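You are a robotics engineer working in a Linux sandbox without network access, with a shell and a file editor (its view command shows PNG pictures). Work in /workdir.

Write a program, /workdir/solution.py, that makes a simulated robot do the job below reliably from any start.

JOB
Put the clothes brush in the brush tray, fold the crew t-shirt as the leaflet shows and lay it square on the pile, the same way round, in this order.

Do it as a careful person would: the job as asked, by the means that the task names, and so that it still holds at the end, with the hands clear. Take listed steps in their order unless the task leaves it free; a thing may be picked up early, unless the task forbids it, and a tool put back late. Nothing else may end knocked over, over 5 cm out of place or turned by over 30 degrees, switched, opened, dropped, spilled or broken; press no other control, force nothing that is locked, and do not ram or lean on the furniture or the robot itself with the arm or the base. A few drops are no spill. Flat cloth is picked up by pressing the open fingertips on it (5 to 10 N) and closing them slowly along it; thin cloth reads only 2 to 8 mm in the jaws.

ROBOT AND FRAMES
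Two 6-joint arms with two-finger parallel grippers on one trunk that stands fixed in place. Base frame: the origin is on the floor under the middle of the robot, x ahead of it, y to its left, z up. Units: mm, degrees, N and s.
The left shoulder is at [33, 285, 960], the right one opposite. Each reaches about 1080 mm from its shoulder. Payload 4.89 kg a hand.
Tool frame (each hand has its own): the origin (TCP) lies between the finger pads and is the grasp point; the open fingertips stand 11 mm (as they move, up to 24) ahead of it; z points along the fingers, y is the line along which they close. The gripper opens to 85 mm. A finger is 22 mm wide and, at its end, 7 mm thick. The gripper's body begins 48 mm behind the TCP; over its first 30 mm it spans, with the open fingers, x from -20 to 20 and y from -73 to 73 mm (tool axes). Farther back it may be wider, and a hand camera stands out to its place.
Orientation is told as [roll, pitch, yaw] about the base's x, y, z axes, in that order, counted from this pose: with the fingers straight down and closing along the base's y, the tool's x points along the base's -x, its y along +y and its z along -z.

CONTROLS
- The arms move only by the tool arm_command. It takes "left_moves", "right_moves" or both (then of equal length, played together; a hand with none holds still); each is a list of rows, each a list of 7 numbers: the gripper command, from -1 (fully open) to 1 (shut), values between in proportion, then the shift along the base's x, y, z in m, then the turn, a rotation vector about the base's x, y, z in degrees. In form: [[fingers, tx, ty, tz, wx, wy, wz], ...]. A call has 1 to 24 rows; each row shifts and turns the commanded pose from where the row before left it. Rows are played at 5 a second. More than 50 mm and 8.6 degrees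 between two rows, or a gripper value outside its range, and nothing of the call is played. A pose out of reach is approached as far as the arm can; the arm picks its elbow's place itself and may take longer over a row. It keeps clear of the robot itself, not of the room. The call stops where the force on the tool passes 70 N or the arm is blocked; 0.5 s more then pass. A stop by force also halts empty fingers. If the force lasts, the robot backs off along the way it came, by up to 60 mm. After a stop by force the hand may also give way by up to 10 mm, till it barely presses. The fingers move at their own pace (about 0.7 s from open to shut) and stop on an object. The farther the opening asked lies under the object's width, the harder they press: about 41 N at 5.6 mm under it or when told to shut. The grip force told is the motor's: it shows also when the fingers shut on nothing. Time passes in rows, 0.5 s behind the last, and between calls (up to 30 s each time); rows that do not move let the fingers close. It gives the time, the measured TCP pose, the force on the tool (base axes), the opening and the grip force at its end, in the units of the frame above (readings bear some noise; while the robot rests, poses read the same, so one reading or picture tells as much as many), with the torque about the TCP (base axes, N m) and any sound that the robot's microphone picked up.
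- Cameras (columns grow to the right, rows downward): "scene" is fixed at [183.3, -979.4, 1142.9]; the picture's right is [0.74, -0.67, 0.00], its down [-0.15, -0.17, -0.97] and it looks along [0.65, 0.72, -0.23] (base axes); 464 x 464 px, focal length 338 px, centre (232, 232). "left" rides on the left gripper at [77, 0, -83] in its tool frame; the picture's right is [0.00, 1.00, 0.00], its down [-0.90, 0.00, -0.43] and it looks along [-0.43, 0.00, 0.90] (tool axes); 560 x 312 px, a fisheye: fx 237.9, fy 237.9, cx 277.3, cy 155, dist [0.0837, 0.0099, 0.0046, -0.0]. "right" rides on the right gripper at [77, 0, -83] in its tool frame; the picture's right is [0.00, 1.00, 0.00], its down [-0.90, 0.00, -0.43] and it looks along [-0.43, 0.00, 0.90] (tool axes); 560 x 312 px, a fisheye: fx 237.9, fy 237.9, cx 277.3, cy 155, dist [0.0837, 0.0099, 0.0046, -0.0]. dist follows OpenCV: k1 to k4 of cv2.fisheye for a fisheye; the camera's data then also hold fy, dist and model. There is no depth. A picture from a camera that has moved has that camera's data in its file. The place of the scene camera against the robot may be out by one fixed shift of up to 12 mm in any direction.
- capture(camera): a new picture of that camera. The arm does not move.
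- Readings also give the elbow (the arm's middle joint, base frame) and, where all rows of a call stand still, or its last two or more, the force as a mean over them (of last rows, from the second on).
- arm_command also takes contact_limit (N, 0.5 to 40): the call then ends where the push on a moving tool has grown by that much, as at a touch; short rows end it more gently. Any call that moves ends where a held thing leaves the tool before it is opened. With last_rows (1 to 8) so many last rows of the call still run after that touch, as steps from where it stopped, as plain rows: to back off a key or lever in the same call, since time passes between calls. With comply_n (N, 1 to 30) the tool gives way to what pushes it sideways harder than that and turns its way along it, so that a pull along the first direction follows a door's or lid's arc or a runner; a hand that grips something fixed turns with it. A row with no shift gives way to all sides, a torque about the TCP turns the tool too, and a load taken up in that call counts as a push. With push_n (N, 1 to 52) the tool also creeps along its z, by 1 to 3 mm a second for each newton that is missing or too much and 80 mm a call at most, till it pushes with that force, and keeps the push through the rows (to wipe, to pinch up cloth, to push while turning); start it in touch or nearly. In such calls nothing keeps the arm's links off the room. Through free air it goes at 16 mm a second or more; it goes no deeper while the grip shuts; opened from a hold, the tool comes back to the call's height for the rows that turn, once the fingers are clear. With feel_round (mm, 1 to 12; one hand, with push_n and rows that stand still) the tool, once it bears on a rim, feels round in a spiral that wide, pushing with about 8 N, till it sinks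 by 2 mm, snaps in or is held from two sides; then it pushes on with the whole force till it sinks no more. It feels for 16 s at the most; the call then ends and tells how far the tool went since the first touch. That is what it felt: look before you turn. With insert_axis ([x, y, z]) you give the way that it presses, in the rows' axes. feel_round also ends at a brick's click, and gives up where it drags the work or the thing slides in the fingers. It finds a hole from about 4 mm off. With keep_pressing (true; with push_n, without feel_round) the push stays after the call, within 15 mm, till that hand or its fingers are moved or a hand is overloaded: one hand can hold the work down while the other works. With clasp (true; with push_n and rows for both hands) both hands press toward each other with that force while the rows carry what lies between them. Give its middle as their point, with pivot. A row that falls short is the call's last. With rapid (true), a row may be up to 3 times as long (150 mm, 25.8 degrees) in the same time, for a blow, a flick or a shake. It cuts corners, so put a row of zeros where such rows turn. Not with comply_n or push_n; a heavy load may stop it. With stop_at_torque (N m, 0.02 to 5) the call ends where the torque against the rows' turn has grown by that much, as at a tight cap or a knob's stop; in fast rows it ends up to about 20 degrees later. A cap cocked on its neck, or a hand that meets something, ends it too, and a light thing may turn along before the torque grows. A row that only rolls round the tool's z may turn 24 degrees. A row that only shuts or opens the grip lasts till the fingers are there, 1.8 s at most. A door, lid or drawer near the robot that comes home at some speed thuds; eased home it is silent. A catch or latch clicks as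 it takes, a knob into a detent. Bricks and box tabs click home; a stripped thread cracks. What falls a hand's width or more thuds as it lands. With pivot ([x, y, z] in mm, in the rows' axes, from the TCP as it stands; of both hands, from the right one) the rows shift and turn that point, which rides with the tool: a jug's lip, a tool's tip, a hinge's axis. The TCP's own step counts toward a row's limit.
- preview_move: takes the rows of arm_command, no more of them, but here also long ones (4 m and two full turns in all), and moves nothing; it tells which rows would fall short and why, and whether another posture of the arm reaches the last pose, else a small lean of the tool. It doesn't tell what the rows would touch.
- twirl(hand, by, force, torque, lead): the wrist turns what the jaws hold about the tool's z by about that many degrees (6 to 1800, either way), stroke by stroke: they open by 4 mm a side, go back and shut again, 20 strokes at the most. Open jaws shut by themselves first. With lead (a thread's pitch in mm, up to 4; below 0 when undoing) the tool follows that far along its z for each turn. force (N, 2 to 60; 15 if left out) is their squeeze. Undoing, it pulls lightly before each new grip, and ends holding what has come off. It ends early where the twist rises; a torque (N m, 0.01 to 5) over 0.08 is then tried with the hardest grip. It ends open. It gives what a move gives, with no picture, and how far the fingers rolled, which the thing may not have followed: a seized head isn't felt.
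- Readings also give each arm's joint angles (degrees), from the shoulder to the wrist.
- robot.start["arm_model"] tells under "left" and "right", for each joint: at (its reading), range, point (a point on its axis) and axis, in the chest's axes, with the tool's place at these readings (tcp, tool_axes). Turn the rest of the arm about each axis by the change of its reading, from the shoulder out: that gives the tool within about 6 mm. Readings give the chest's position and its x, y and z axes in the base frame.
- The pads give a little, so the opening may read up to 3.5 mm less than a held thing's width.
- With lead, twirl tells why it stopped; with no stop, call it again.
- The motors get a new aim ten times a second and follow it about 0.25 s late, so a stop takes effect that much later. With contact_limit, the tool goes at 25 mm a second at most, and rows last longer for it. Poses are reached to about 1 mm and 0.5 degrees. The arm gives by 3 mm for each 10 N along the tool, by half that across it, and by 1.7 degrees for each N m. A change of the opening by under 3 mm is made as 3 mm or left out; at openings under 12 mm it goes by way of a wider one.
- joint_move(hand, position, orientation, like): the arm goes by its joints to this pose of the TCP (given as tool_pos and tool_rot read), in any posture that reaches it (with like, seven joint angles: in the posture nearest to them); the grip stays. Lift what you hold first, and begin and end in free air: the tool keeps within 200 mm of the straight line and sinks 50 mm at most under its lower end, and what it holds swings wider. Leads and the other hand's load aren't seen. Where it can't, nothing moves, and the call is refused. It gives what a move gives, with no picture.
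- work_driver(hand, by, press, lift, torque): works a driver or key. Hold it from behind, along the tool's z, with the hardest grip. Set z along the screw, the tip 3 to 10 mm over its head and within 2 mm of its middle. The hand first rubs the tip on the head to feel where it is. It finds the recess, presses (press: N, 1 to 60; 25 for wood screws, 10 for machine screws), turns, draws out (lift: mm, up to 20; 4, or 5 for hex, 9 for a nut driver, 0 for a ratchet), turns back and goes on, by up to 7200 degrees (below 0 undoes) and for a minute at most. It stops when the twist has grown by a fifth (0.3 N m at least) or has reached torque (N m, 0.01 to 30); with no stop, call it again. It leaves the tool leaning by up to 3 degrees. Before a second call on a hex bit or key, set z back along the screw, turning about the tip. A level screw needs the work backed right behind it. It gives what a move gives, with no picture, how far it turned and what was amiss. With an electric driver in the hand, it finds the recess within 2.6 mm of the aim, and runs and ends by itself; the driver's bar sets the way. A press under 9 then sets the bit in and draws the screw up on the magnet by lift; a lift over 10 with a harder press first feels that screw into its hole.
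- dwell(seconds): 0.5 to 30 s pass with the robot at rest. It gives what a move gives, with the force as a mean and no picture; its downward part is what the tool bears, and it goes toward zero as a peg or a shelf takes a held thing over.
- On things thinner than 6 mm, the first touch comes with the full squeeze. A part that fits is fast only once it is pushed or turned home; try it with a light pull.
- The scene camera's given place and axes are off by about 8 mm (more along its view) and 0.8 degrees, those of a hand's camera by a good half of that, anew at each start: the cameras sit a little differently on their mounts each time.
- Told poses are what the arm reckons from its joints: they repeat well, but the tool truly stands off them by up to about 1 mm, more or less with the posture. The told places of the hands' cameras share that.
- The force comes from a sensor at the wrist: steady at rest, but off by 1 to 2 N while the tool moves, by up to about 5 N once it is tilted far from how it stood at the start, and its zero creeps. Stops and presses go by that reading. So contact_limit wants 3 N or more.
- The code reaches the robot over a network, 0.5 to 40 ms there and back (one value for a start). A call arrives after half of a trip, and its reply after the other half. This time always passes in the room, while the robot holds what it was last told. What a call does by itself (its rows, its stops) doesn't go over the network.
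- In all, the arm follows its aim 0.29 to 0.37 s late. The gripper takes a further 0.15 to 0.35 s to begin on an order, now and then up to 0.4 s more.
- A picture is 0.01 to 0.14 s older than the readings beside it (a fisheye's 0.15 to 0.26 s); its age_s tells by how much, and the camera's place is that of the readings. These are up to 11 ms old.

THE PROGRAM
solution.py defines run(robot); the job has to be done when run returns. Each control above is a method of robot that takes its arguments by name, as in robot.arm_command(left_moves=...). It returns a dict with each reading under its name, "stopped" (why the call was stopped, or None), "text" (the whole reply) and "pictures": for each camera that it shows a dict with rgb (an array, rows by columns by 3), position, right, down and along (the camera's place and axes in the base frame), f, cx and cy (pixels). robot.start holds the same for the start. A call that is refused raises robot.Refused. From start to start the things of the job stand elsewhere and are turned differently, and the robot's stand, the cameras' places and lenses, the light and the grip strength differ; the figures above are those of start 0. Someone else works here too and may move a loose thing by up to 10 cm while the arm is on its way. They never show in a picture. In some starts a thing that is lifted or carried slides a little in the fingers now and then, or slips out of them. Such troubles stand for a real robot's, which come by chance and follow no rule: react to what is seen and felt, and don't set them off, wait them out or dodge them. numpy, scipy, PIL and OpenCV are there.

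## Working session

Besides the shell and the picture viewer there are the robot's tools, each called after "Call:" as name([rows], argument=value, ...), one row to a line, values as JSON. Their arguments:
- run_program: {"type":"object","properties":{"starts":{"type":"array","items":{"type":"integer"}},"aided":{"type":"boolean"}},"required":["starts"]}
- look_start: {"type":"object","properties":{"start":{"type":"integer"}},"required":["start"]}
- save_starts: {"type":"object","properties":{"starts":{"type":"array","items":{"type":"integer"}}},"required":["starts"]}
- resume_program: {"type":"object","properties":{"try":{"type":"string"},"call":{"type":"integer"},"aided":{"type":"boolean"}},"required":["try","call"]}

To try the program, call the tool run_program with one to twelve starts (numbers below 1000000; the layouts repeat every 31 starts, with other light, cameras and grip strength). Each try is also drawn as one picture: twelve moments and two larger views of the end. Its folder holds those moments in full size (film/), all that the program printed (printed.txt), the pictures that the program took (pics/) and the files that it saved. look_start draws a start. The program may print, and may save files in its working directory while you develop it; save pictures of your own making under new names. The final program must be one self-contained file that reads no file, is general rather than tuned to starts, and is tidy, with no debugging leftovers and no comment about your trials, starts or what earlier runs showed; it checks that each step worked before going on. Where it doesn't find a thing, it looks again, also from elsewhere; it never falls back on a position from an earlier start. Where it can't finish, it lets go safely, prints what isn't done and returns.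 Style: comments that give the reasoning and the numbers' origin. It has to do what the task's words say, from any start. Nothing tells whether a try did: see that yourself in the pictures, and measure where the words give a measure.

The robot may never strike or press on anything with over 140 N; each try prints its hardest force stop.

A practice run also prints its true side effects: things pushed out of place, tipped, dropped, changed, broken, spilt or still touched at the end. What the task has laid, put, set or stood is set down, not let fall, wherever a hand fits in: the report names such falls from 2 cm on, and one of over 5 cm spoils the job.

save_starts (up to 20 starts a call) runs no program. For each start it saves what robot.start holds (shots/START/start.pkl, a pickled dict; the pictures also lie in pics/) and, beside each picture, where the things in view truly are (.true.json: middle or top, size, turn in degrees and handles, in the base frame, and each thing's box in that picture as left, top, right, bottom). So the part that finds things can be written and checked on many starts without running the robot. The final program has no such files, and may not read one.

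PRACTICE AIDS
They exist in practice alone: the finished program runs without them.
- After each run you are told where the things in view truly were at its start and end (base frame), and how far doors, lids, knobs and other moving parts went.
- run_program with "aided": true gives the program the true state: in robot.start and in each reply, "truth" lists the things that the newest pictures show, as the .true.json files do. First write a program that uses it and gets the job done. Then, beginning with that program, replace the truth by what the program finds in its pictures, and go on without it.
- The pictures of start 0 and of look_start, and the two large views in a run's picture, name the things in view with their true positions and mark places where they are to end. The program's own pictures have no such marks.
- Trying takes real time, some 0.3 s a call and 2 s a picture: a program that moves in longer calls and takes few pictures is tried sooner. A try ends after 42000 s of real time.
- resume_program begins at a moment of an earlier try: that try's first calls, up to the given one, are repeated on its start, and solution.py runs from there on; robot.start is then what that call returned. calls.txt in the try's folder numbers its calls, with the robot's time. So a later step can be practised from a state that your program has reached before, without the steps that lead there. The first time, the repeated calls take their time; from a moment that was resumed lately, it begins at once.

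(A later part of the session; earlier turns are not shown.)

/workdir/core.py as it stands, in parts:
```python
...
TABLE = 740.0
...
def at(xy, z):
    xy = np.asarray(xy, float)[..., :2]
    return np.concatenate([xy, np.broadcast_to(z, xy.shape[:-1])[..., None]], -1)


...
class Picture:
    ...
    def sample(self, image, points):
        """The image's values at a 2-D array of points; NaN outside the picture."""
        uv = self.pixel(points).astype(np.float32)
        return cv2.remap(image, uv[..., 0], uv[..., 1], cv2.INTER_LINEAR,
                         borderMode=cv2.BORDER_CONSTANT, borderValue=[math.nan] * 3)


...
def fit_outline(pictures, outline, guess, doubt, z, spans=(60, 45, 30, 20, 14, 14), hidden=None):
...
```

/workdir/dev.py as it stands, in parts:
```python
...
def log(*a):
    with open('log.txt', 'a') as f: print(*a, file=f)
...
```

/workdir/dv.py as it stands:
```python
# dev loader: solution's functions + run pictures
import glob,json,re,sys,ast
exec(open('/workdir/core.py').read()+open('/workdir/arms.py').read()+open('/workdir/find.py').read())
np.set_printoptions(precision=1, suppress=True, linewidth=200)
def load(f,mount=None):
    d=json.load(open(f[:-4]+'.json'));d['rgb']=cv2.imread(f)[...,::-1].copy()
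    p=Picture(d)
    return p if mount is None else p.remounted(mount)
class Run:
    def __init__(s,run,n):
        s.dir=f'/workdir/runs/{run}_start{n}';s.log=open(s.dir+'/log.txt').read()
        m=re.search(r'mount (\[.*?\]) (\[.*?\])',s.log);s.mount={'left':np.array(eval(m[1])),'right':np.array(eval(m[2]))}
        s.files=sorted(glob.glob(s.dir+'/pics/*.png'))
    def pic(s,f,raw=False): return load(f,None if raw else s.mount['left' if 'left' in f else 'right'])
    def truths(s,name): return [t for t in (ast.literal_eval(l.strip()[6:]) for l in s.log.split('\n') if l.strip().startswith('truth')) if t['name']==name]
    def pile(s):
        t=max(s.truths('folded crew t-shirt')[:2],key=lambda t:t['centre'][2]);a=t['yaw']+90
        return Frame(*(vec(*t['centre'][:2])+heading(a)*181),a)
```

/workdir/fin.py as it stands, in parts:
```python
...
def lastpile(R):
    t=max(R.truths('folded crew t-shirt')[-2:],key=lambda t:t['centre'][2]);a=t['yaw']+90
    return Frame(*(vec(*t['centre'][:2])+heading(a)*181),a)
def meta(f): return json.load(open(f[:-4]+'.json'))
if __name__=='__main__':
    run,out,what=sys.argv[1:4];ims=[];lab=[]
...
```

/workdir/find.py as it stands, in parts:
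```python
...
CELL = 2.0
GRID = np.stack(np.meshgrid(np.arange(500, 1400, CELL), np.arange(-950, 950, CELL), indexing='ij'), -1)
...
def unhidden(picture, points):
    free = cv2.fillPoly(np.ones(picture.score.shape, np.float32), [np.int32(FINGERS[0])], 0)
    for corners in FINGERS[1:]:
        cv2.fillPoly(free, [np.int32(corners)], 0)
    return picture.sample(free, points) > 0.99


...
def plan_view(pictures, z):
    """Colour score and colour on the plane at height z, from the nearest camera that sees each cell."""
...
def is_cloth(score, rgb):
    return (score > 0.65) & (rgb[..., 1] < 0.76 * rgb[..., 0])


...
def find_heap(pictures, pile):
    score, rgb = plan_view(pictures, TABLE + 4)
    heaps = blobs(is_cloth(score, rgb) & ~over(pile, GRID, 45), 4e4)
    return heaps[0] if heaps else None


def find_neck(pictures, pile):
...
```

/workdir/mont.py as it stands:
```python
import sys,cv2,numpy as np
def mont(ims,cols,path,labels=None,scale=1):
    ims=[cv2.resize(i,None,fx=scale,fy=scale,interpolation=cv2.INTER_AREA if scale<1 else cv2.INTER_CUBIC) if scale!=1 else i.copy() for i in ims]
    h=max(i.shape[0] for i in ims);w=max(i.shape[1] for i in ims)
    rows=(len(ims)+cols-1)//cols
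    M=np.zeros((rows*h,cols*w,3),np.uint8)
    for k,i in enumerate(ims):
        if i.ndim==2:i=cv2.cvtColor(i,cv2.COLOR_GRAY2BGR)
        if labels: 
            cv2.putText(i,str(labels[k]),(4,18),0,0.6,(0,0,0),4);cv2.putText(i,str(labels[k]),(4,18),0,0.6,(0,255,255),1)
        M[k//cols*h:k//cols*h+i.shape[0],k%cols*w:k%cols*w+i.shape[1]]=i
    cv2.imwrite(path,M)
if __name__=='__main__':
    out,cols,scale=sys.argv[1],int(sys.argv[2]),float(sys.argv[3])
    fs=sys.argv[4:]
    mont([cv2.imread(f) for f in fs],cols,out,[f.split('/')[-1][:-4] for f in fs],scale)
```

View /workdir/v/a.png

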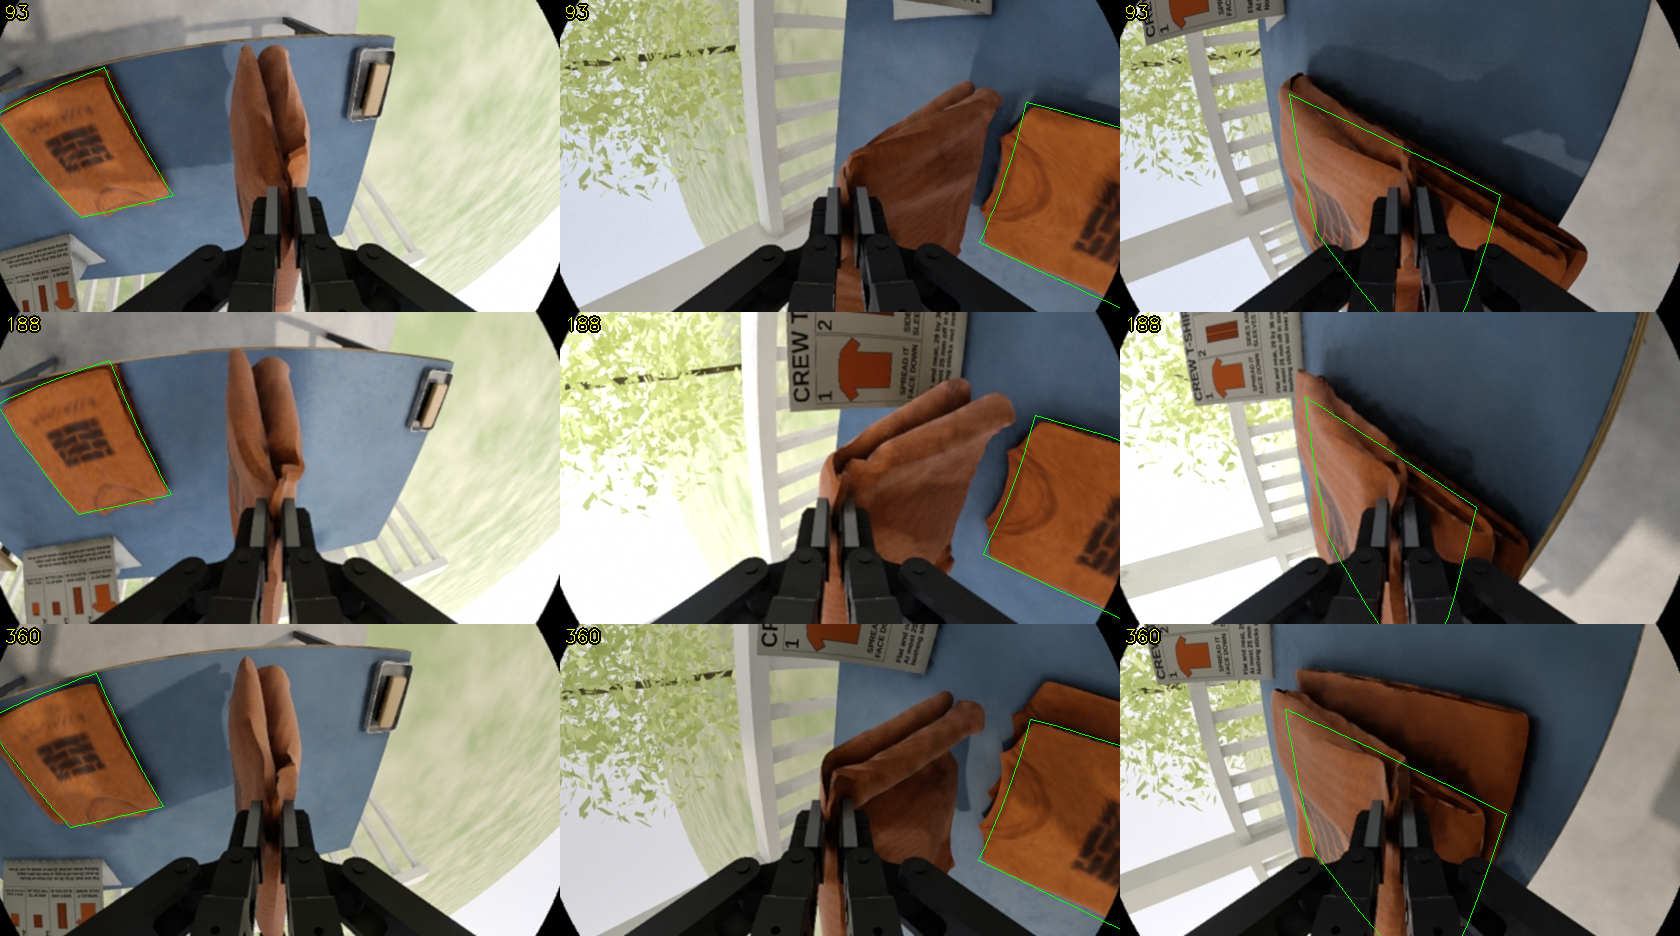

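```bash
cd /workdir; for s in 93 133 156 188 223 271 289 360 386 459; do echo $s; sed -n '/== bring_pile/,/== turn_over/p' runs/019_start$s/log.txt | grep -E "^pile|pushed|'folded" | sed -e "s/.*'centre': //; s/'size.*'yaw'//; s/, 'tilt.*//; s/.*r:\[/r:[/" | cut -c1-60 | tr '\n' '|'; echo; done; cat runs/019_start427/log.txt | cut -c1-200; tail -8 runs/019_start317/log.txt | cut -c1-200; head -3 runs/019_start317/log.txt
```

```text
93
pile [ 829. -497.] 1.3335528831662402|[833.0, -496.0, 769.0], : -88.0|[838.0, -491.0, 749.0], : -91.0|r:[ 802.9 -216.1  735.9] F[0.3, -2.6, 0.8] gap 85.2/0.3 |pile [793.9 -72.6] 6.467476626623488|[799.0, -69.0, 769.0], : -84.0|[800.0, -61.0, 749.0], : -85.0|
133
pile [ 843.6 -447.8] 2.6592596966720277|[844.0, -448.0, 769.0], : -87.0|[848.0, -441.0, 749.0], : -90.0|r:[ 807.6 -215.6  737.4] F[-0.4, -1.2, -0.4] gap 85.2/0.7 |pile [792.4 -69.5] 7.3275594251295075|[794.0, -69.0, 769.0], : -83.0|[796.0, -61.0, 749.0], : -85.0|
156
pile [ 846.9 -396.1] -5.631635555642141|[849.0, -397.0, 769.0], : -95.0|[853.0, -399.0, 749.0], : -98.0|r:[ 827.1 -219.8  744.8] F[0.9, -8.6, 10.8] gap 88.0/6.2 |pile [797.5 -78.3] 4.940419759820969|[799.0, -74.0, 769.0], : -85.0|[807.0, -86.0, 749.0], : -87.0|
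188
pile [ 851.9 -324.5] -6.6866552880398595|[853.0, -323.0, 769.0], : -96.0|[858.0, -325.0, 749.0], : -99.0|r:[ 842.5 -209.3  737.5] F[-0.1, -1.3, -0.5] gap 84.8/0.1 |pile [787.2 -68.8] 7.32887851257925|[790.0, -68.0, 769.0], : -83.0|[793.0, -57.0, 749.0], : -85.0|
223
pile [ 900. -373.] 12.479574337587314|[904.0, -373.0, 769.0], : -77.0|[905.0, -364.0, 749.0], : -80.0|r:[ 825.3 -218.   736.1] F[0.8, -2.7, 2.0] gap 85.2/0.6 |pile [809. -73.] 7.1929965467587955|[814.0, -72.0, 769.0], : -83.0|[816.0, -63.0, 749.0], : -84.0|
271
pile [ 883.6 -329.6] 3.6327607508437607|[889.0, -327.0, 769.0], : -86.0|[892.0, -319.0, 749.0], : -89.0|r:[ 844.4 -223.   740. ] F[0.4, -3.6, 4.9] gap 85.1/0.8 |pile [809.7 -81.7] 6.144337589032966|[815.0, -78.0, 769.0], : -84.0|[819.0, -72.0, 749.0], : -86.0|
289
pile [ 883.2 -383. ] -3.9480971184762943|[886.0, -384.0, 769.0], : -94.0|[891.0, -385.0, 749.0], : -96.0|r:[ 851.5 -217.   742. ] F[0.9, -3.9, 3.8] gap 85.5/1.6 |pile [804.1 -73.6] 7.479751249949371|[808.0, -73.0, 769.0], : -83.0|[814.0, -68.0, 749.0], : -85.0|
360
pile [ 859.5 -486.8] -3.1825707991177277|[861.0, -485.0, 769.0], : -93.0|[866.0, -486.0, 749.0], : -96.0|r:[ 819.6 -217.8  746.7] F[0.2, -9.1, 14.7] gap 88.0/0.6 |pile [794.1 -80.8] 6.347238835566293|[796.0, -77.0, 769.0], : -85.0|[814.0, -129.0, 749.0], : -88.0|
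386
pile [ 871.3 -430.5] 7.30237826335725|[871.0, -430.0, 769.0], : -82.0|[874.0, -418.0, 749.0], : -85.0|r:[ 810.7 -216.3  737.5] F[-0.4, -1.8, 0.2] gap 85.3/0.0 |pile [787.5 -72.2] 7.369220641480615|[790.0, -70.0, 769.0], : -83.0|[792.0, -63.0, 749.0], : -85.0|
459
pile [ 848.9 -527.2] -10.966140257455882|[851.0, -528.0, 769.0], : -101.0|[855.0, -524.0, 749.0], : -103.0|r:[ 823.5 -226.7  742.9] F[-1.1, -6.4, 11.0] gap 87.0/5.9 |pile [788.6 -81.2] 6.4850744301035785|[791.0, -81.0, 769.0], : -84.0|[795.0, -80.0, 749.0], : -85.0|
{'hem': (30, 24, 35, 25), 'lay': (40, 30, 60, 36, 26, 20)}
mount [-0.02, -0.45, -0.15, 4.13, 4.3, -0.81] [0.11, -0.42, -0.04, 0.89, -1.72, -4.31] table 600.0 796.0
brush [ 851.5 -377.7  812. ] 8.972625732421875
   truth {'name': 'clothes brush', 'centre': [855.0, -376.0, 796.0], 'size': [42.0, 130.0, 33.0], 'yaw': -80.0, 'tilt': 0, 'foot_top_z': [779.0, 812.0]}
brush grip t=23.1 real=74 l:[ 560.4  560.1 1079.3] F[-0.1, -0.3, -0.4] gap 85.3/0.0 r:[ 854.1 -376.6  788.6] F[-0.3, 0.1, 0.5] gap 42.0/38.1 
   !off right stopped in row 12 (right hand): the force on the tool changed by as much as was asked; the [ 708. -174.  735.] [ 708.4 -174.   749.2]
brush down t=29.8 real=97 l:[ 560.4  560.1 1079.3] F[0.0, -0.7, 0.0] gap 85.3/0.0 r:[ 708.4 -174.   749.2] F[-0.7, -0.2, 1.3] gap 42.0/38.8 stopped in row 12 (right hand): the force on the tool change
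brush [ 706.9 -178.3  775. ] 0.0
   truth {'name': 'clothes brush', 'centre': [710.0, -174.0, 756.0], 'size': [42.0, 130.0, 33.0], 'yaw': -90.0, 'tilt': 0, 'foot_top_z': [740.0, 773.0]}
brush grip t=50.4 real=152 l:[ 709.1 -174.   749.4] F[-0.2, 0.0, 0.2] gap 42.0/38.9 r:[ 560.  -620.7 1080.3] F[-0.1, 0.5, -0.3] gap 85.3/0.1 
tray [708. 486.] 86.72950744628906
   !off left stopped in row 12 (left hand): the force on the tool changed by as much as was asked; the  [707.6 479.  739. ] [708.3 479.5 753.7]
brush down t=62.4 real=186 l:[708.3 479.5 753.7] F[0.2, 0.2, -0.4] gap 42.0/39.0 r:[ 560.  -620.8 1080.1] F[0.4, 0.6, -0.1] gap 85.3/0.1 stopped in row 12 (left hand): the force on the tool changed by
tray [708.7 479.1] 86.8201675415039 [191.4 103.4] brush (array([709.9, 479.1, 775. ]), 87.79740142822266)
   truth {'name': 'clothes brush', 'centre': [709.0, 480.0, 760.0], 'size': [42.0, 130.0, 33.0], 'yaw': 177.0, 'tilt': 0, 'foot_top_z': [744.0, 777.0]}
   truth {'name': 'brush tray', 'centre': [707.0, 481.0, 751.0], 'size': [95.0, 180.0, 22.0], 'yaw': -3.0, 'tilt': 0, 'foot_top_z': [740.0, 762.0]}
   !off left stopped in row 1 (left hand): the force on the tool changed by as much as was asked; the c [713.7 568.  750. ] [713.  567.5 771.5]
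tray [708.6 479.3] 86.633544921875 [191.3 103.6] brush (array([710.2, 478.6, 775. ]), 86.98721313476562)
   truth {'name': 'clothes brush', 'centre': [709.0, 480.0, 760.0], 'size': [42.0, 130.0, 33.0], 'yaw': 177.0, 'tilt': 0, 'foot_top_z': [744.0, 777.0]}
   truth {'name': 'brush tray', 'centre': [707.0, 481.0, 751.0], 'size': [95.0, 180.0, 22.0], 'yaw': -3.0, 'tilt': 0, 'foot_top_z': [740.0, 762.0]}
   !off left stopped in row 1 (left hand): the force on the tool changed by as much as was asked; the c [713.8 568.1 750. ] [714.2 567.8 771.7]
tray [708.3 479.3] 86.98721313476562 [190.7 103.9] brush (array([710. , 478.8, 775. ]), 86.98721313476562)
   truth {'name': 'clothes brush', 'centre': [709.0, 480.0, 760.0], 'size': [42.0, 130.0, 33.0], 'yaw': 177.0, 'tilt': 0, 'foot_top_z': [744.0, 777.0]}
   truth {'name': 'brush tray', 'centre': [707.0, 481.0, 751.0], 'size': [95.0, 180.0, 22.0], 'yaw': -3.0, 'tilt': 0, 'foot_top_z': [740.0, 762.0]}
   !off left stopped in row 1 (left hand): the force on the tool changed by as much as was asked; the c [713.  568.2 750. ] [712.9 568.4 771.5]
tray [707.9 478.9] 86.69812774658203 [192.1 103.4] brush (array([709.7, 478.1, 775. ]), 86.8201675415039)
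   truth {'name': 'clothes brush', 'centre': [709.0, 480.0, 760.0], 'size': [42.0, 130.0, 33.0], 'yaw': 177.0, 'tilt': 0, 'foot_top_z': [744.0, 777.0]}
   truth {'name': 'brush tray', 'centre': [707.0, 481.0, 751.0], 'size': [95.0, 180.0, 22.0], 'yaw': -3.0, 'tilt': 0, 'foot_top_z': [740.0, 762.0]}
   !off left stopped in row 1 (left hand): the force on the tool changed by as much as was asked; the c [713.  567.7 750. ] [713.3 567.4 771.6]
tray [708.6 479.4] 86.76029968261719 [192.1 103.8] brush (array([710. , 478.5, 775. ]), 87.27368927001953)
   truth {'name': 'clothes brush', 'centre': [709.0, 480.0, 760.0], 'size': [42.0, 130.0, 33.0], 'yaw': 177.0, 'tilt': 0, 'foot_top_z': [744.0, 777.0]}
   truth {'name': 'brush tray', 'centre': [707.0, 481.0, 751.0], 'size': [95.0, 180.0, 22.0], 'yaw': -3.0, 'tilt': 0, 'foot_top_z': [740.0, 762.0]}
Not done: the tray would not move
  fit_pile [1021.7 -493.1    6.4  140.7  138.8 -139.8 -138.9  365.5  361. ] 0.95
pile [ 841.9 -513.2] 6.370312566494807
   truth {'name': 'folded crew t-shirt', 'centre': [842.0, -512.0, 769.0], 'size': [286.0, 372.0, 20.0], 'yaw': -83.0, 'tilt': 0, 'foot_top_z': [760.0, 779.0]}
   truth {'name': 'folded crew t-shirt', 'centre': [845.0, -501.0, 749.0], 'size': [286.0, 372.0, 20.0], 'yaw': -86.0, 'tilt': 0, 'foot_top_z': [736.0, 762.0]}
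necks []
necks []
necks []
Not done: the shirt's collar was not found
{'hem': (30, 24, 35, 25), 'lay': (32, 26, 50, 58, 20, 14)}
mount [-0.11, -0.54, 0.31, 2.24, 2.55, -1.34] [-0.01, 0.57, 0.13, 3.33, 2.06, 0.26] table 600.0 646.0
brush [ 827.1 -498.2  812. ] 18.034286499023438
```

```bash
cd /workdir; ls runs/019_start133 runs/019_start133/film; python - <<'E'
import cv2
from mont import mont
import glob
ims=[];lab=[]
for s in (133,223,360):
    im=cv2.imread(f'runs/019_start{s}/film.png');print(im.shape)
E
```

```text
runs/019_start133:
calls.txt
film
film.png
log.txt
pics
printed.txt
solution.py

runs/019_start133/film:
00_0s.png
01_23s.png
02_47s.png
03_65s.png
04_95s.png
05_111s.png
06_128s.png
07_147s.png
08_170s.png
09_187s.png
10_218s.png
11_248s.png
(1000, 1280, 3)
(1000, 1280, 3)
(1000, 1280, 3)
```

View /workdir/runs/019_start133/film.png

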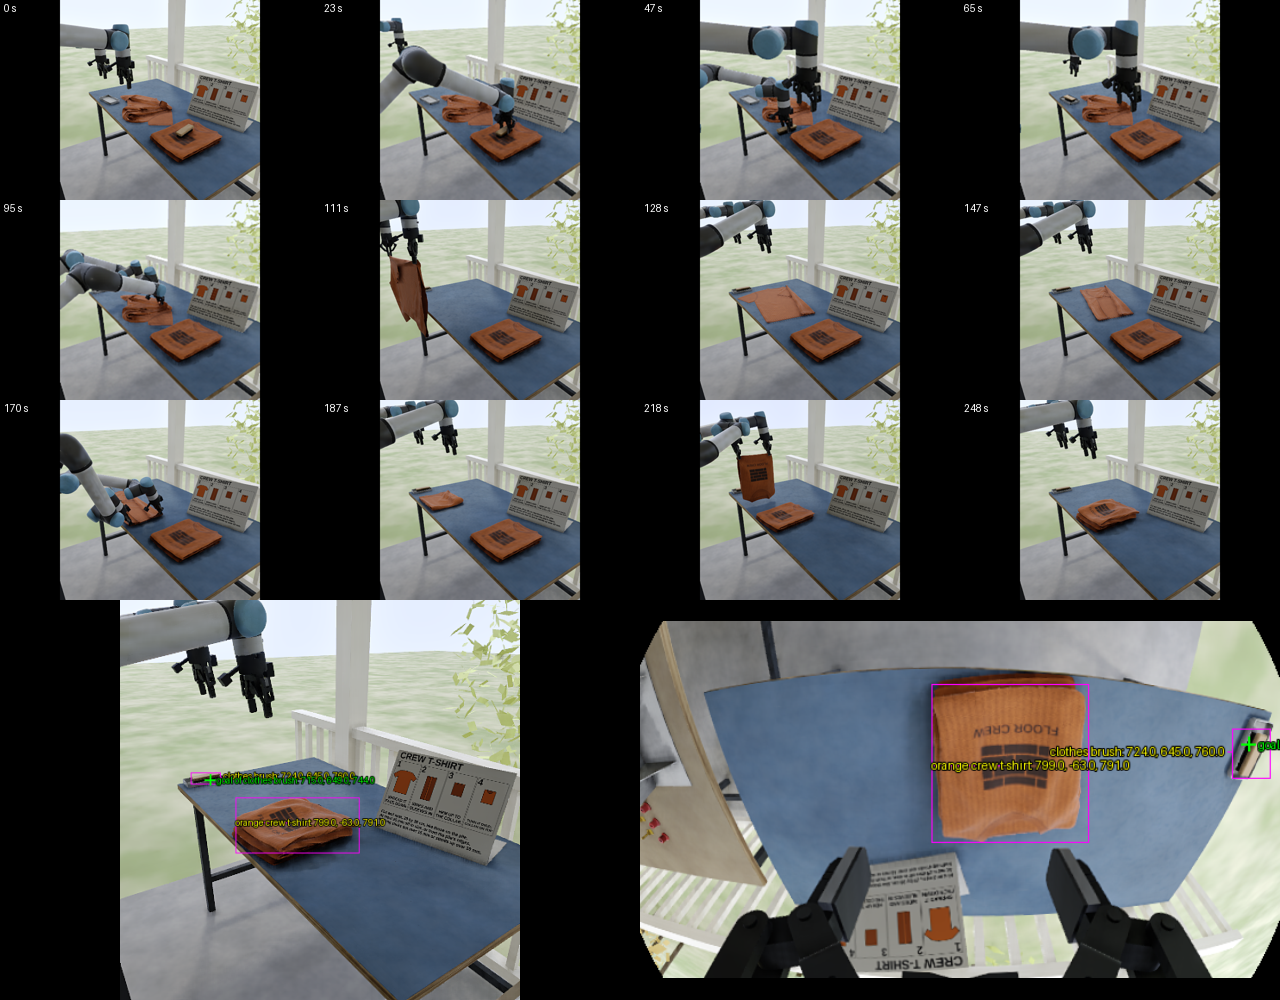

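```bash
cd /workdir; cat > hm.py <<'E'
# height map by plane sweep (dev)
from fin import *
def sweep(pics,fr,z0=738,z1=845,mm=3.0,box=(-210,210,-70,430)):
    u,v=np.meshgrid(np.arange(box[0],box[1],mm/2),np.arange(box[2],box[3],mm/2));xy=fr(u,v);zs=np.arange(z0,z1,2.0);C=[]
    G=[np.log(p.data['rgb'].astype(np.float32).sum(-1)+40) for p in pics]
    for z in zs:
        P=at(xy,z);V=[];OK=[]
        for p,g in zip(pics,G):
            s=p.sample(g,P);ok=unhidden(p,P)&np.isfinite(s);s=np.where(np.isfinite(s),s,np.nanmean(s))
            d=cv2.GaussianBlur(s,(0,0),1)-cv2.GaussianBlur(s,(0,0),7);d/=np.sqrt(cv2.GaussianBlur(d*d,(0,0),6)+1e-4)
            V.append(d*ok);OK.append(ok)
        V=np.array(V);n=np.sum(OK,0);c=(V.sum(0)**2-(V**2).sum(0))/np.maximum(n*(n-1),1)
        C.append(cv2.GaussianBlur(c.astype(np.float32),(0,0),4)[::2,::2])
    C=1-np.array(C).transpose(1,2,0);S=0;pen=np.minimum(0.035*abs(zs[:,None]-zs)/2*(1+abs(zs[:,None]-zs)/8),0.8)
    for tr in (0,1):
        for fl in (1,-1):
            A=(C.transpose(1,0,2) if tr else C)[::fl].copy()
            for i in range(1,len(A)):
                m=(A[i-1][:,None,:]+pen).min(-1);A[i]+=m-m.min(-1,keepdims=True)
            A=A[::fl];S=S+(A.transpose(1,0,2) if tr else A)
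    return cv2.medianBlur(zs[S.argmin(-1)].astype(np.float32),5),u[::2,::2],v[::2,::2]
def paint(H,u,v,base):
    im=cv2.applyColorMap(np.uint8(np.clip((H-base+5)/60*255,0,255)),cv2.COLORMAP_TURBO);k=2.6;im=cv2.resize(im,None,fx=k,fy=k,interpolation=cv2.INTER_NEAREST)
    px=lambda a,b:(int((a-u[0,0])/3*k),int((b-v[0,0])/3*k))
    cv2.rectangle(im,px(-143,-5),px(143,367),(255,255,255),1)
    for a in (-120,-60,0,60,120):
        for b in (50,110,170,230,290,340):
            h=H[int((b-v[0,0])/3),int((a-u[0,0])/3)]-base;x,y=px(a,b);cv2.putText(im,'%d'%h,(x-9,y+4),0,0.45,(0,0,0),1)
    return im
if __name__=='__main__':
    run,out,n=sys.argv[1:4];ims=[]
    for s in sys.argv[4:]:
        R=Run(run,s);fs=[f for f in R.files if 'scene' not in f][-int(n):]
        ims.append(paint(*sweep([R.pic(f) for f in fs],lastpile(R)),779))
    mont(ims,5,out,sys.argv[4:])
E
time python hm.py 019 v/a.png 7 133 156 223 360 459
```

```text
real	0m23.011s
user	0m22.458s
sys	0m0.499s
```

View /workdir/v/a.png

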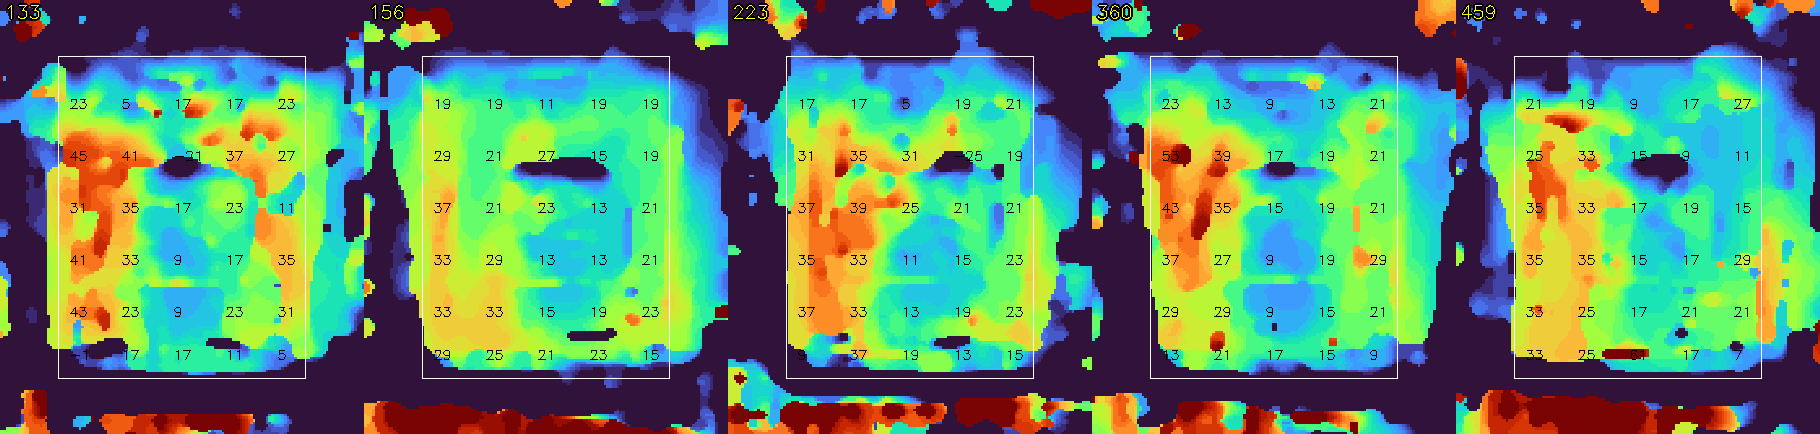

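```bash
cd /workdir; python - <<'E'
from fin import *
R=Run('019','317');fs=R.files[-6:];ims=[]
for f in fs[:2]+R.files[7:9]:
    p=R.pic(f);ims+=[p.data['rgb'][...,::-1].copy(),np.uint8(np.clip(p.score*170+40,0,255))]
mont(ims,4,'v/a.png',None,0.85)
pile=lastpile(R)
for f in fs:
    p=R.pic(f);h=find_heap([p],pile);print(f[-13:],None if h is None else (h.min(0),h.max(0)))
    q,_,miss=fit_outline([p],neck_outline,[1051,59,1.4,10],[15,15,5,15],TABLE+4,(14,14,10));print(q,miss)
E
```

```text
/081_left.png (array([ 688., -298.], dtype=float32), array([1038.,  366.], dtype=float32))
[1046.2   61.     1.     7.2] [ 0.1 -0.2 -1.4 -1.8 -1.5 -1.  -0.2  0.7  0.9  0.8  0.6  0.3  0.4  0.9  1.2  0.9  0.5  0.1 -0.1  0.   0.1 -0.3 -0.8 -0.6 -0.4 -0.8 -1.6 -1.1 -1.  -0.7  0.3 -0.2 -0.4 -0.4 -0.5 -0.8 -0.6 -0.3 -0.1
 -0.2  0.2  0.3  0.4  0.7  0.6  0.7  0.8  0.6  0.5  0.5  0.4  0.2 -0.1 -0.6 -1.2]
082_right.png (array([ 720., -312.], dtype=float32), array([1048.,  364.], dtype=float32))
[1050.    56.8    1.3    7.3] [ 1.  -0.9 -2.  -2.  -1.7 -1.2 -0.3  0.8  1.1  0.7  0.3  0.3  0.7  1.2  1.4  1.1  0.9  0.4  0.3  0.5  0.5  0.1 -0.4 -0.5 -0.2 -0.5 -1.3 -1.1 -1.2 -0.5  0.  -0.4 -1.  -0.7 -0.8 -0.7 -0.9 -0.5 -0.2
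 -0.   0.2  0.4  0.3  0.3  0.3  0.4  0.5  0.5  0.4  0.5  0.4  0.4  0.  -0.4 -0.7]
/084_left.png (array([ 648., -298.], dtype=float32), array([1024.,  368.], dtype=float32))
[1046.3   61.7    0.9    7.2] [-0.5 -0.2 -1.3 -1.7 -1.5 -0.9 -0.2  0.7  1.3  0.5  0.3  0.6  0.8  1.   0.8  0.3  0.6  nan  0.6  1.3  0.6 -0.4 -0.9 -1.1 -0.6 -1.5 -1.7 -1.3 -1.1 -0.7  0.3  0.1 -0.2 -0.7 -0.7 -0.7 -0.7 -0.4 -0.1
  0.2  0.1  0.3  0.6  0.3  0.5  0.6  0.7  0.9  0.6  0.5  0.3  0.1 -0.2 -0.4 -1.2]
085_right.png (array([ 692., -314.], dtype=float32), array([1048.,  364.], dtype=float32))
[1050.    56.8    1.3    7. ] [ 0.8 -0.8 -1.9 -2.  -1.6 -1.  -0.1  0.9  1.4  0.7  0.6  0.9  0.9  1.5  3.7  4.3  nan  nan  nan  nan  0.6 -0.  -0.2 -0.4 -0.2 -0.5 -1.3 -0.9 -1.2 -1.2 -0.4 -0.4 -0.6 -0.8 -0.8 -0.6 -0.7 -0.5 -0.1
  0.   0.2  0.2  0.3  0.3  0.4  0.6  0.7  0.7  0.7  0.5  0.3  0.1 -0.2 -0.3 -0.7]
/087_left.png (array([ 712., -302.], dtype=float32), array([1040.,  366.], dtype=float32))
[1047.7   60.     0.9    7.1] [ 0.5 -0.  -1.3 -1.7 -1.4 -1.  -0.2  0.7  0.9  0.6  0.6  0.7  0.8  0.8  0.6 -0.   0.   0.1  0.3  0.3 -0.  -0.1 -0.4 -0.5 -0.3 -0.7 -1.3 -0.9 -0.5 -0.6 -0.  -0.3 -0.4 -0.6 -0.7 -0.8 -0.7 -0.2  0.1
  0.1  0.2  0.3  0.5  0.6  0.7  0.4  0.6  0.5  0.6  0.5  0.4  0.2 -0.2 -0.5 -1.1]
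088_right.png (array([ 732., -314.], dtype=float32), array([1042.,  364.], dtype=float32))
[1050.3   57.2    1.3    7.4] [ 1.2 -0.8 -2.2 -1.9 -1.6 -1.1 -0.3  0.6  1.1  1.   0.4  0.4  0.9  1.4  1.2  0.6  0.6  0.5  0.2  0.2  0.4 -0.  -0.3 -0.3 -0.2 -0.6 -1.2 -1.  -1.2 -0.7 -0.1 -0.7 -0.9 -0.8 -0.8 -0.8 -0.5 -0.1 -0.1
  0.1  0.3  0.4  0.5  0.5  0.6  0.5  0.5  0.6  0.5  0.4  0.2 -0.  -0.3 -0.2 -0.8]
```

View /workdir/v/a.png

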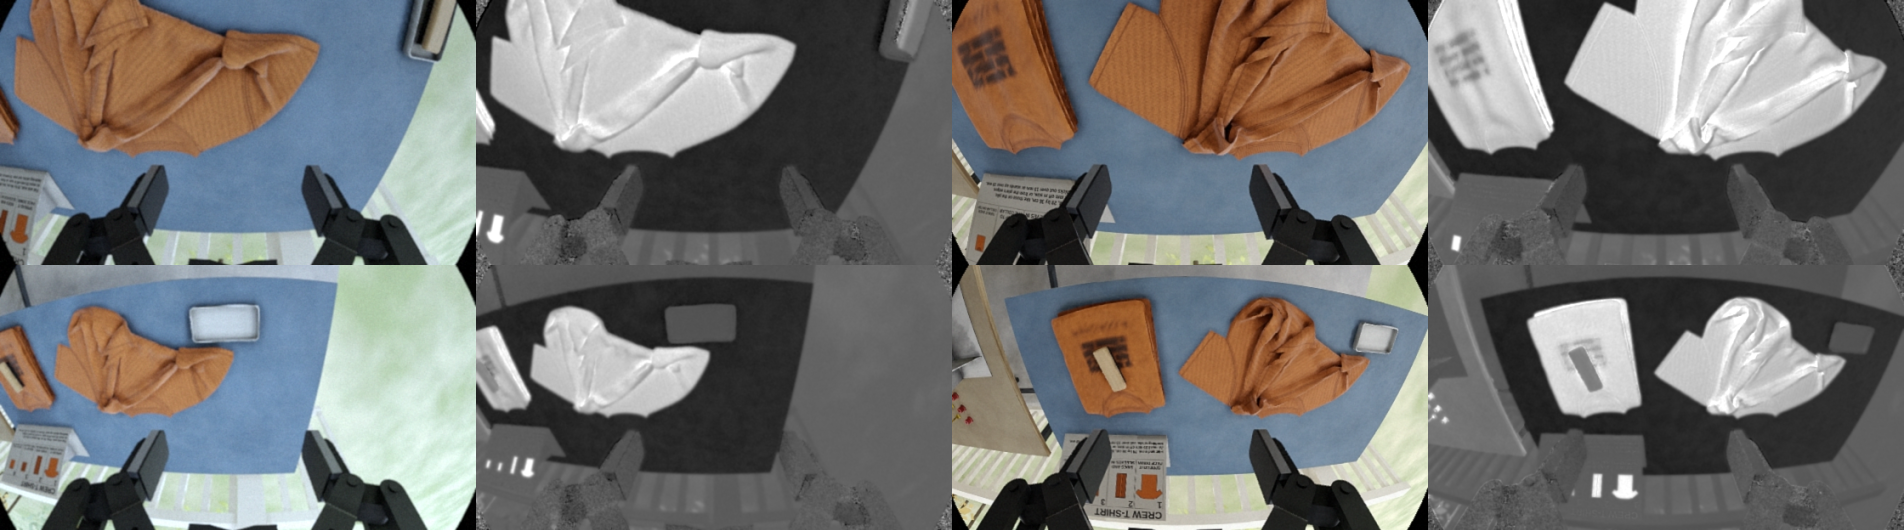

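```bash
cd /workdir; python - <<'E'
from fin import *
R=Run('019','317');fs=R.files[-6:];pile=lastpile(R);ims=[]
for f in fs[:2]:
    p=R.pic(f);score,rgb=plan_view([p],TABLE+4);m=score>0.8
    print(np.percentile((rgb[...,1]/np.maximum(rgb[...,0],1))[m],[5,50,95]))
    h=find_heap([p],pile);im=np.uint8(rgb[...,::-1]).copy();im[is_cloth(score,rgb)]//=2
    cv2.polylines(im,[np.int32((h-GRID[0,0])/CELL)[:,::-1]],True,(0,255,0),1);ims.append(im[40:330,280:700])
    print(find_neck([p],pile))
mont(ims,2,'v/a.png',None,2)
E
```

```text
[0.6 0.7 0.7]
None
[0.5 0.6 0.7]
None
```

View /workdir/v/a.png

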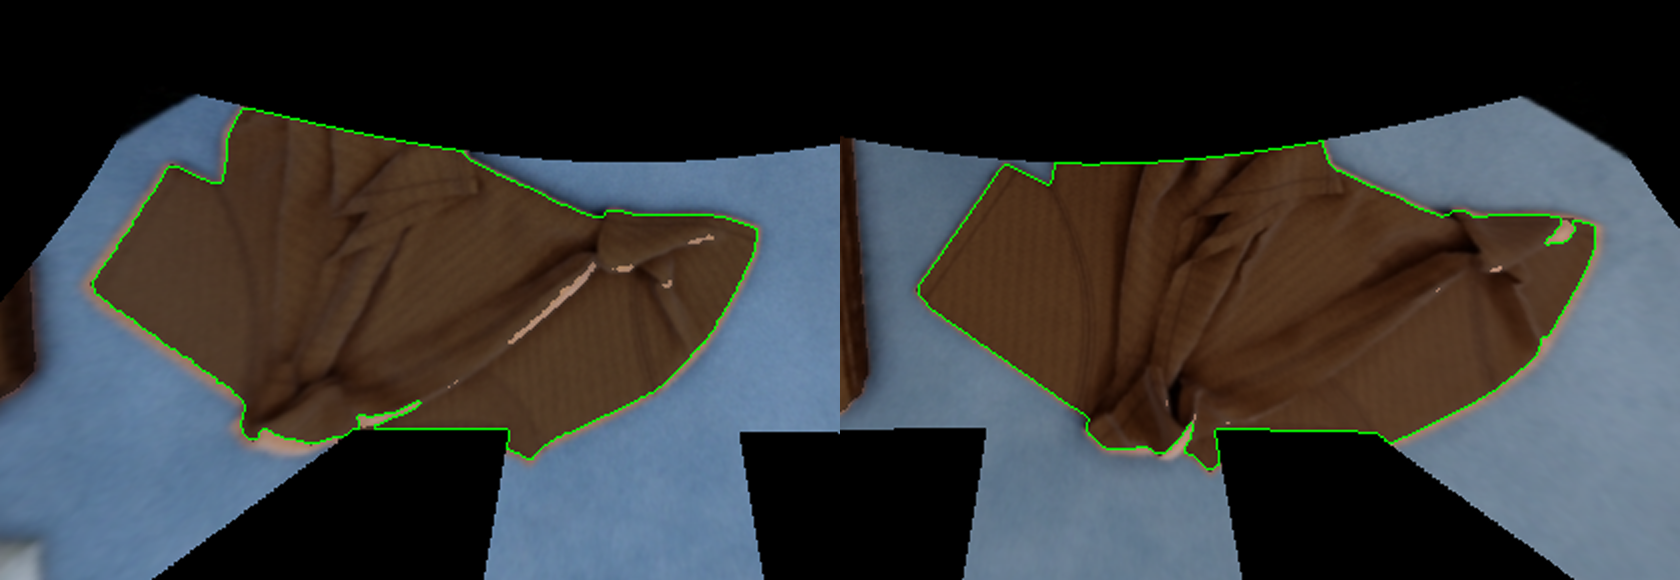

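```bash
cd /workdir; cat exp_push.py | head -80; grep -h "pushed" runs/017_*/log.txt | sed -e 's/.*r:\[/r:[/' | cut -c1-75 | head -50
```

```text
def push_stroke(self, frame, goal, tilt=20, gap=80):
    arms = self.arms
    middle = vec(0, 190)
    way, spin = goal(*middle) - frame(*middle), math.radians(goal.angle - frame.angle)
    mid = (frame.angle + goal.angle) / 2
    side = max((-90, 0, 90), key=lambda side: heading(mid + side) @ way)
    slant = math.radians((bearing(way) - mid - side + 180) % 360 - 180)
    if abs(slant) > 0.5:
        length = np.linalg.norm(way) * math.cos(slant)
        slant = math.copysign(0.5, slant)
        way = heading(mid + side + math.degrees(slant)) * length / math.cos(slant)
    depth = PILE_WIDTH / 2 if side else 368 - middle[1]
    aside = np.clip(depth * math.tan(slant) + 125 ** 2 * spin / max(np.linalg.norm(way), 1) / math.cos(slant), -90, 90)
    def pose(part, back=0.0, up=0.0):
        inward = frame.angle + side + math.degrees(spin) * part
        place = frame(*middle) + part * way - (depth + 5 + back) * heading(inward) + aside * heading(inward - 90)
        turn = eased('right', at(place, TABLE), tool((inward + 135) % 270 - 135 if False else inward, tilt, inward))
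        return {'right': (at(place, TABLE + 3 + up + sink(turn, gap)), turn, gap)}
    log('  stroke side', side, 'slant', round(math.degrees(slant)), 'aside', round(aside), 'way', way, 'spin', round(math.degrees(spin), 1))
    arms.move(pose(0, 22, 80), pose(0, 22))
    rep(arms, '  down')
    arms.move(pose(0), pose(0.5), step=22); rep(arms, '  half'); arms.picture('right')
    arms.move(pose(1), step=22); rep(arms, '  end'); arms.picture('right')
    arms.move(pose(1, 20), pose(1, 30, 90))

def run(robot):
    job = Job(robot); arms = job.arms; n = start_no()
    eyes = {'left': vec(640, 300, 1200), 'right': vec(640, -300, 1200)}
    def eye_turn(eye, turn): return eye - turn @ CAMERA + TIP * turn[:, 2], turn, 85
    job.look(left=eye_at(vec(600, 380, 1290), 0, 7.5), right=eye_at(vec(600, -300, 1290), 0, 7.5))
    job.look(left=eye_turn(vec(600, 380, 1290), swung(tool(0, 7.5, 0), 40, -90)), right=eye_turn(vec(600, -300, 1290), swung(tool(0, 7.5, 0), 40, 90)))
    job.look(left=eye_at(vec(600, 380, 1290), 0, -20), right=eye_at(vec(600, -300, 1290), 0, -20))
    job.look(left=eye_at(vec(600, 380, 1290), 0, 35), right=eye_at(vec(600, -300, 1290), 0, 35))
    job.survey()
    job.locate_pile()
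    heap = job.search('shirt', lambda pictures: find_heap(pictures, job.pile))
    middle = (heap.min(0) + heap.max(0)) / 2
    job.look(right=REST['right'], left=eye_at(vec(min(heap[:, 0].max() - 290, 800), middle[1] + 30, 1100), 0, 7.5))
    job.look(left=eye_at(vec(heap[:, 0].max() - 170, middle[1] + 30, 1020), 0, 7.5))
    job.look(left=REST['left'], right=eye_at(vec(heap[:, 0].max() - 230, middle[1] + 30, 1060), 0, 7.5))
    home = job.pile
    def see():
        job.pile = find_pile(job.look(right=job.over_pile(job.pile))) or job.pile
        log('pile', job.pile(0, 181), job.pile.angle); logtruth(arms, 'folded')
    angle = home.angle + (0, 8, -8)[n % 3]
    goal = Frame(*home(0, 181) + (-55, -130) - Frame(0, 0, angle)(0, 181), angle)
    tilt = (20, 12)[n % 2]
    log('GOAL', goal(0, 181), goal.angle, 'tilt', tilt)
    push_stroke(job, job.pile, goal, tilt); job.pile = goal; see()
    log('GOAL', home(0, 181), home.angle)
    for k in range(3):
        push_stroke(job, job.pile, home, tilt); job.pile = home; see()
        if np.linalg.norm(job.pile(0, 181) - home(0, 181)) + 3 * abs(job.pile.angle - home.angle) < 8: break
```

```bash
cd /workdir; for f in runs/017_*/log.txt; do echo -n "$(grep -o 'tilt [0-9]*$' $f) "; grep -E "^  (down|half|end)" $f | sed -e 's/ t=.*r:\[/ /; s/ gap.*//' | awk '{printf "%s z%s %s%s%s | ", $1,$4,$5,$6,$7}' | cut -c1-250; echo; done
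```

```text
tilt 12 down z736.2] F[0.1,0.6,-1.2] | half z736.7] F[0.1,2.5,-0.9] | end z736.4] F[-0.2,2.6,-0.4] | down z737.2] F[-0.1,0.6,0.6] | half z737.1] F[-0.3,-2.2,0.6] | end z736.6] F[0.4,-2.6,0.4] | down z737.8] F[-0.4,-0.4,0.1] | half z737.9] F[-1.4,1.2,0.3] | e

tilt 12 down z742.7] F[0.0,0.2,0.6] | half z741.1] F[2.2,3.6,5.0] | end z740. ]F[1.0,3.5, | down z736.7] F[0.3,-1.0,0.6] | half z736.7] F[0.1,-2.8,0.4] | end z736.7] F[-0.6,-2.6,0.8] | 

tilt 20 down z738.3] F[0.7,0.5,0.3] | half z738.7] F[1.8,2.4,0.6] | end z738.5] F[1.6,2.3,1.6] | down z738.9] F[-0.1,0.0,-0.4] | half z739.2] F[-1.1,-1.9,-0.4] | end z740.8] F[-1.1,-4.1,2.7] | down z739.4] F[-0.9,-0.1,-0.1] | half z741.2] F[-4.6,-1.7,3.9] | 

tilt 20 down z737.7] F[0.5,-0.1,0.9] | half z738.6] F[0.5,2.3,0.3] | end z737.9] F[1.1,2.0,0.7] | down z739.1] F[-0.3,0.0,-0.3] | half z739.2] F[-1.1,-2.2,-0.6] | end z738.9] F[-0.3,-2.5,-0.3] | down z739.8] F[-0.3,0.4,-1.1] | half z739.8] F[-2.5,0.0,-0.7] |

tilt 20 down z739.2] F[0.0,-1.3,-0.8] | half z743.4] F[2.4,4.0,5.2] | end z745.7] F[2.9,4.9,8.4] | down z737.9] F[-0.3,0.2,1.5] | half z737.4] F[0.2,-1.7,1.1] | end z738.3] F[-0.5,-1.8,2.1] | 

tilt 12 down z736.7] F[-0.2,1.6,0.6] | half z736.6] F[-0.9,2.3,0.5] | end z736.4] F[-0.7,2.9,-0.3] | down z737.5] F[0.8,-1.4,0.4] | half z737.3] F[0.3,-3.4,1.2] | end z737.1] F[-0.1,-3.3,-0.1] | down z737.9] F[-0.3,-0.3,0.4] | half z738.4] F[-2.4,-1.0,1.0] |

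tilt 20 down z738. ]F[-0.4,0.4, | half z738. ]F[0.4,2.4, | end z737.7] F[-0.5,0.7,0.4] | down z737.9] F[1.3,-0.8,1.2] | half z738.8] F[0.7,-3.1,1.8] | end z738.2] F[0.8,-1.6,-0.5] | down z739. ]F[0.2,0.0, | half z739.7] F[-2.0,-1.9,1.8] | end z740.3] F[-3.0,

tilt 12 down z737. ]F[0.2,-0.3, | half z736.3] F[0.9,1.5,-0.4] | end z736.6] F[-0.1,2.0,0.2] | down z736.2] F[0.5,-0.6,0.5] | half z736.8] F[-0.3,-1.9,1.1] | end z737. ]F[-0.2,-2.7, | 

tilt 20 down z740.2] F[0.2,-1.1,0.2] | half z743.7] F[2.0,4.5,6.6] | end z744.4] F[-0.2,0.3,2.0] | down z738.7] F[0.7,-0.1,0.4] | half z738.9] F[0.0,-0.5,0.6] | end z738.7] F[-0.4,-1.9,1.1] | 

tilt 20 down z739. ]F[0.3,0.3, | half z738.3] F[0.6,2.3,-0.4] | end z738.3] F[0.3,2.5,-0.1] | down z738.8] F[0.2,-0.2,0.0] | half z739.1] F[0.2,-2.0,-1.1] | end z741. ]F[0.7,-3.2, | down z738.4] F[-0.7,0.6,0.1] | half z738.8] F[-2.9,-1.1,1.6] | end z739.4] F

tilt 12 down z736. ]F[0.0,0.3, | half z736.9] F[0.6,2.6,0.0] | end z736.6] F[1.0,2.2,-0.8] | down z737.1] F[0.1,-0.6,0.5] | half z736.9] F[-0.6,-2.6,0.6] | end z736.9] F[-0.2,-3.2,2.2] | down z736.8] F[0.3,0.3,0.3] | half z736.6] F[-1.4,0.8,-0.2] | end z736.

tilt 12 down z737.7] F[-0.4,-0.4,0.4] | half z736.4] F[0.1,1.6,-0.1] | end z736.8] F[0.5,1.5,0.2] | down z737.3] F[1.1,1.2,0.1] | half z737.3] F[0.9,-1.2,0.0] | end z737.5] F[0.0,-0.9,-0.1] | down z737.5] F[0.0,-0.4,0.6] | half z737.7] F[-1.6,-1.0,0.7] | end
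```

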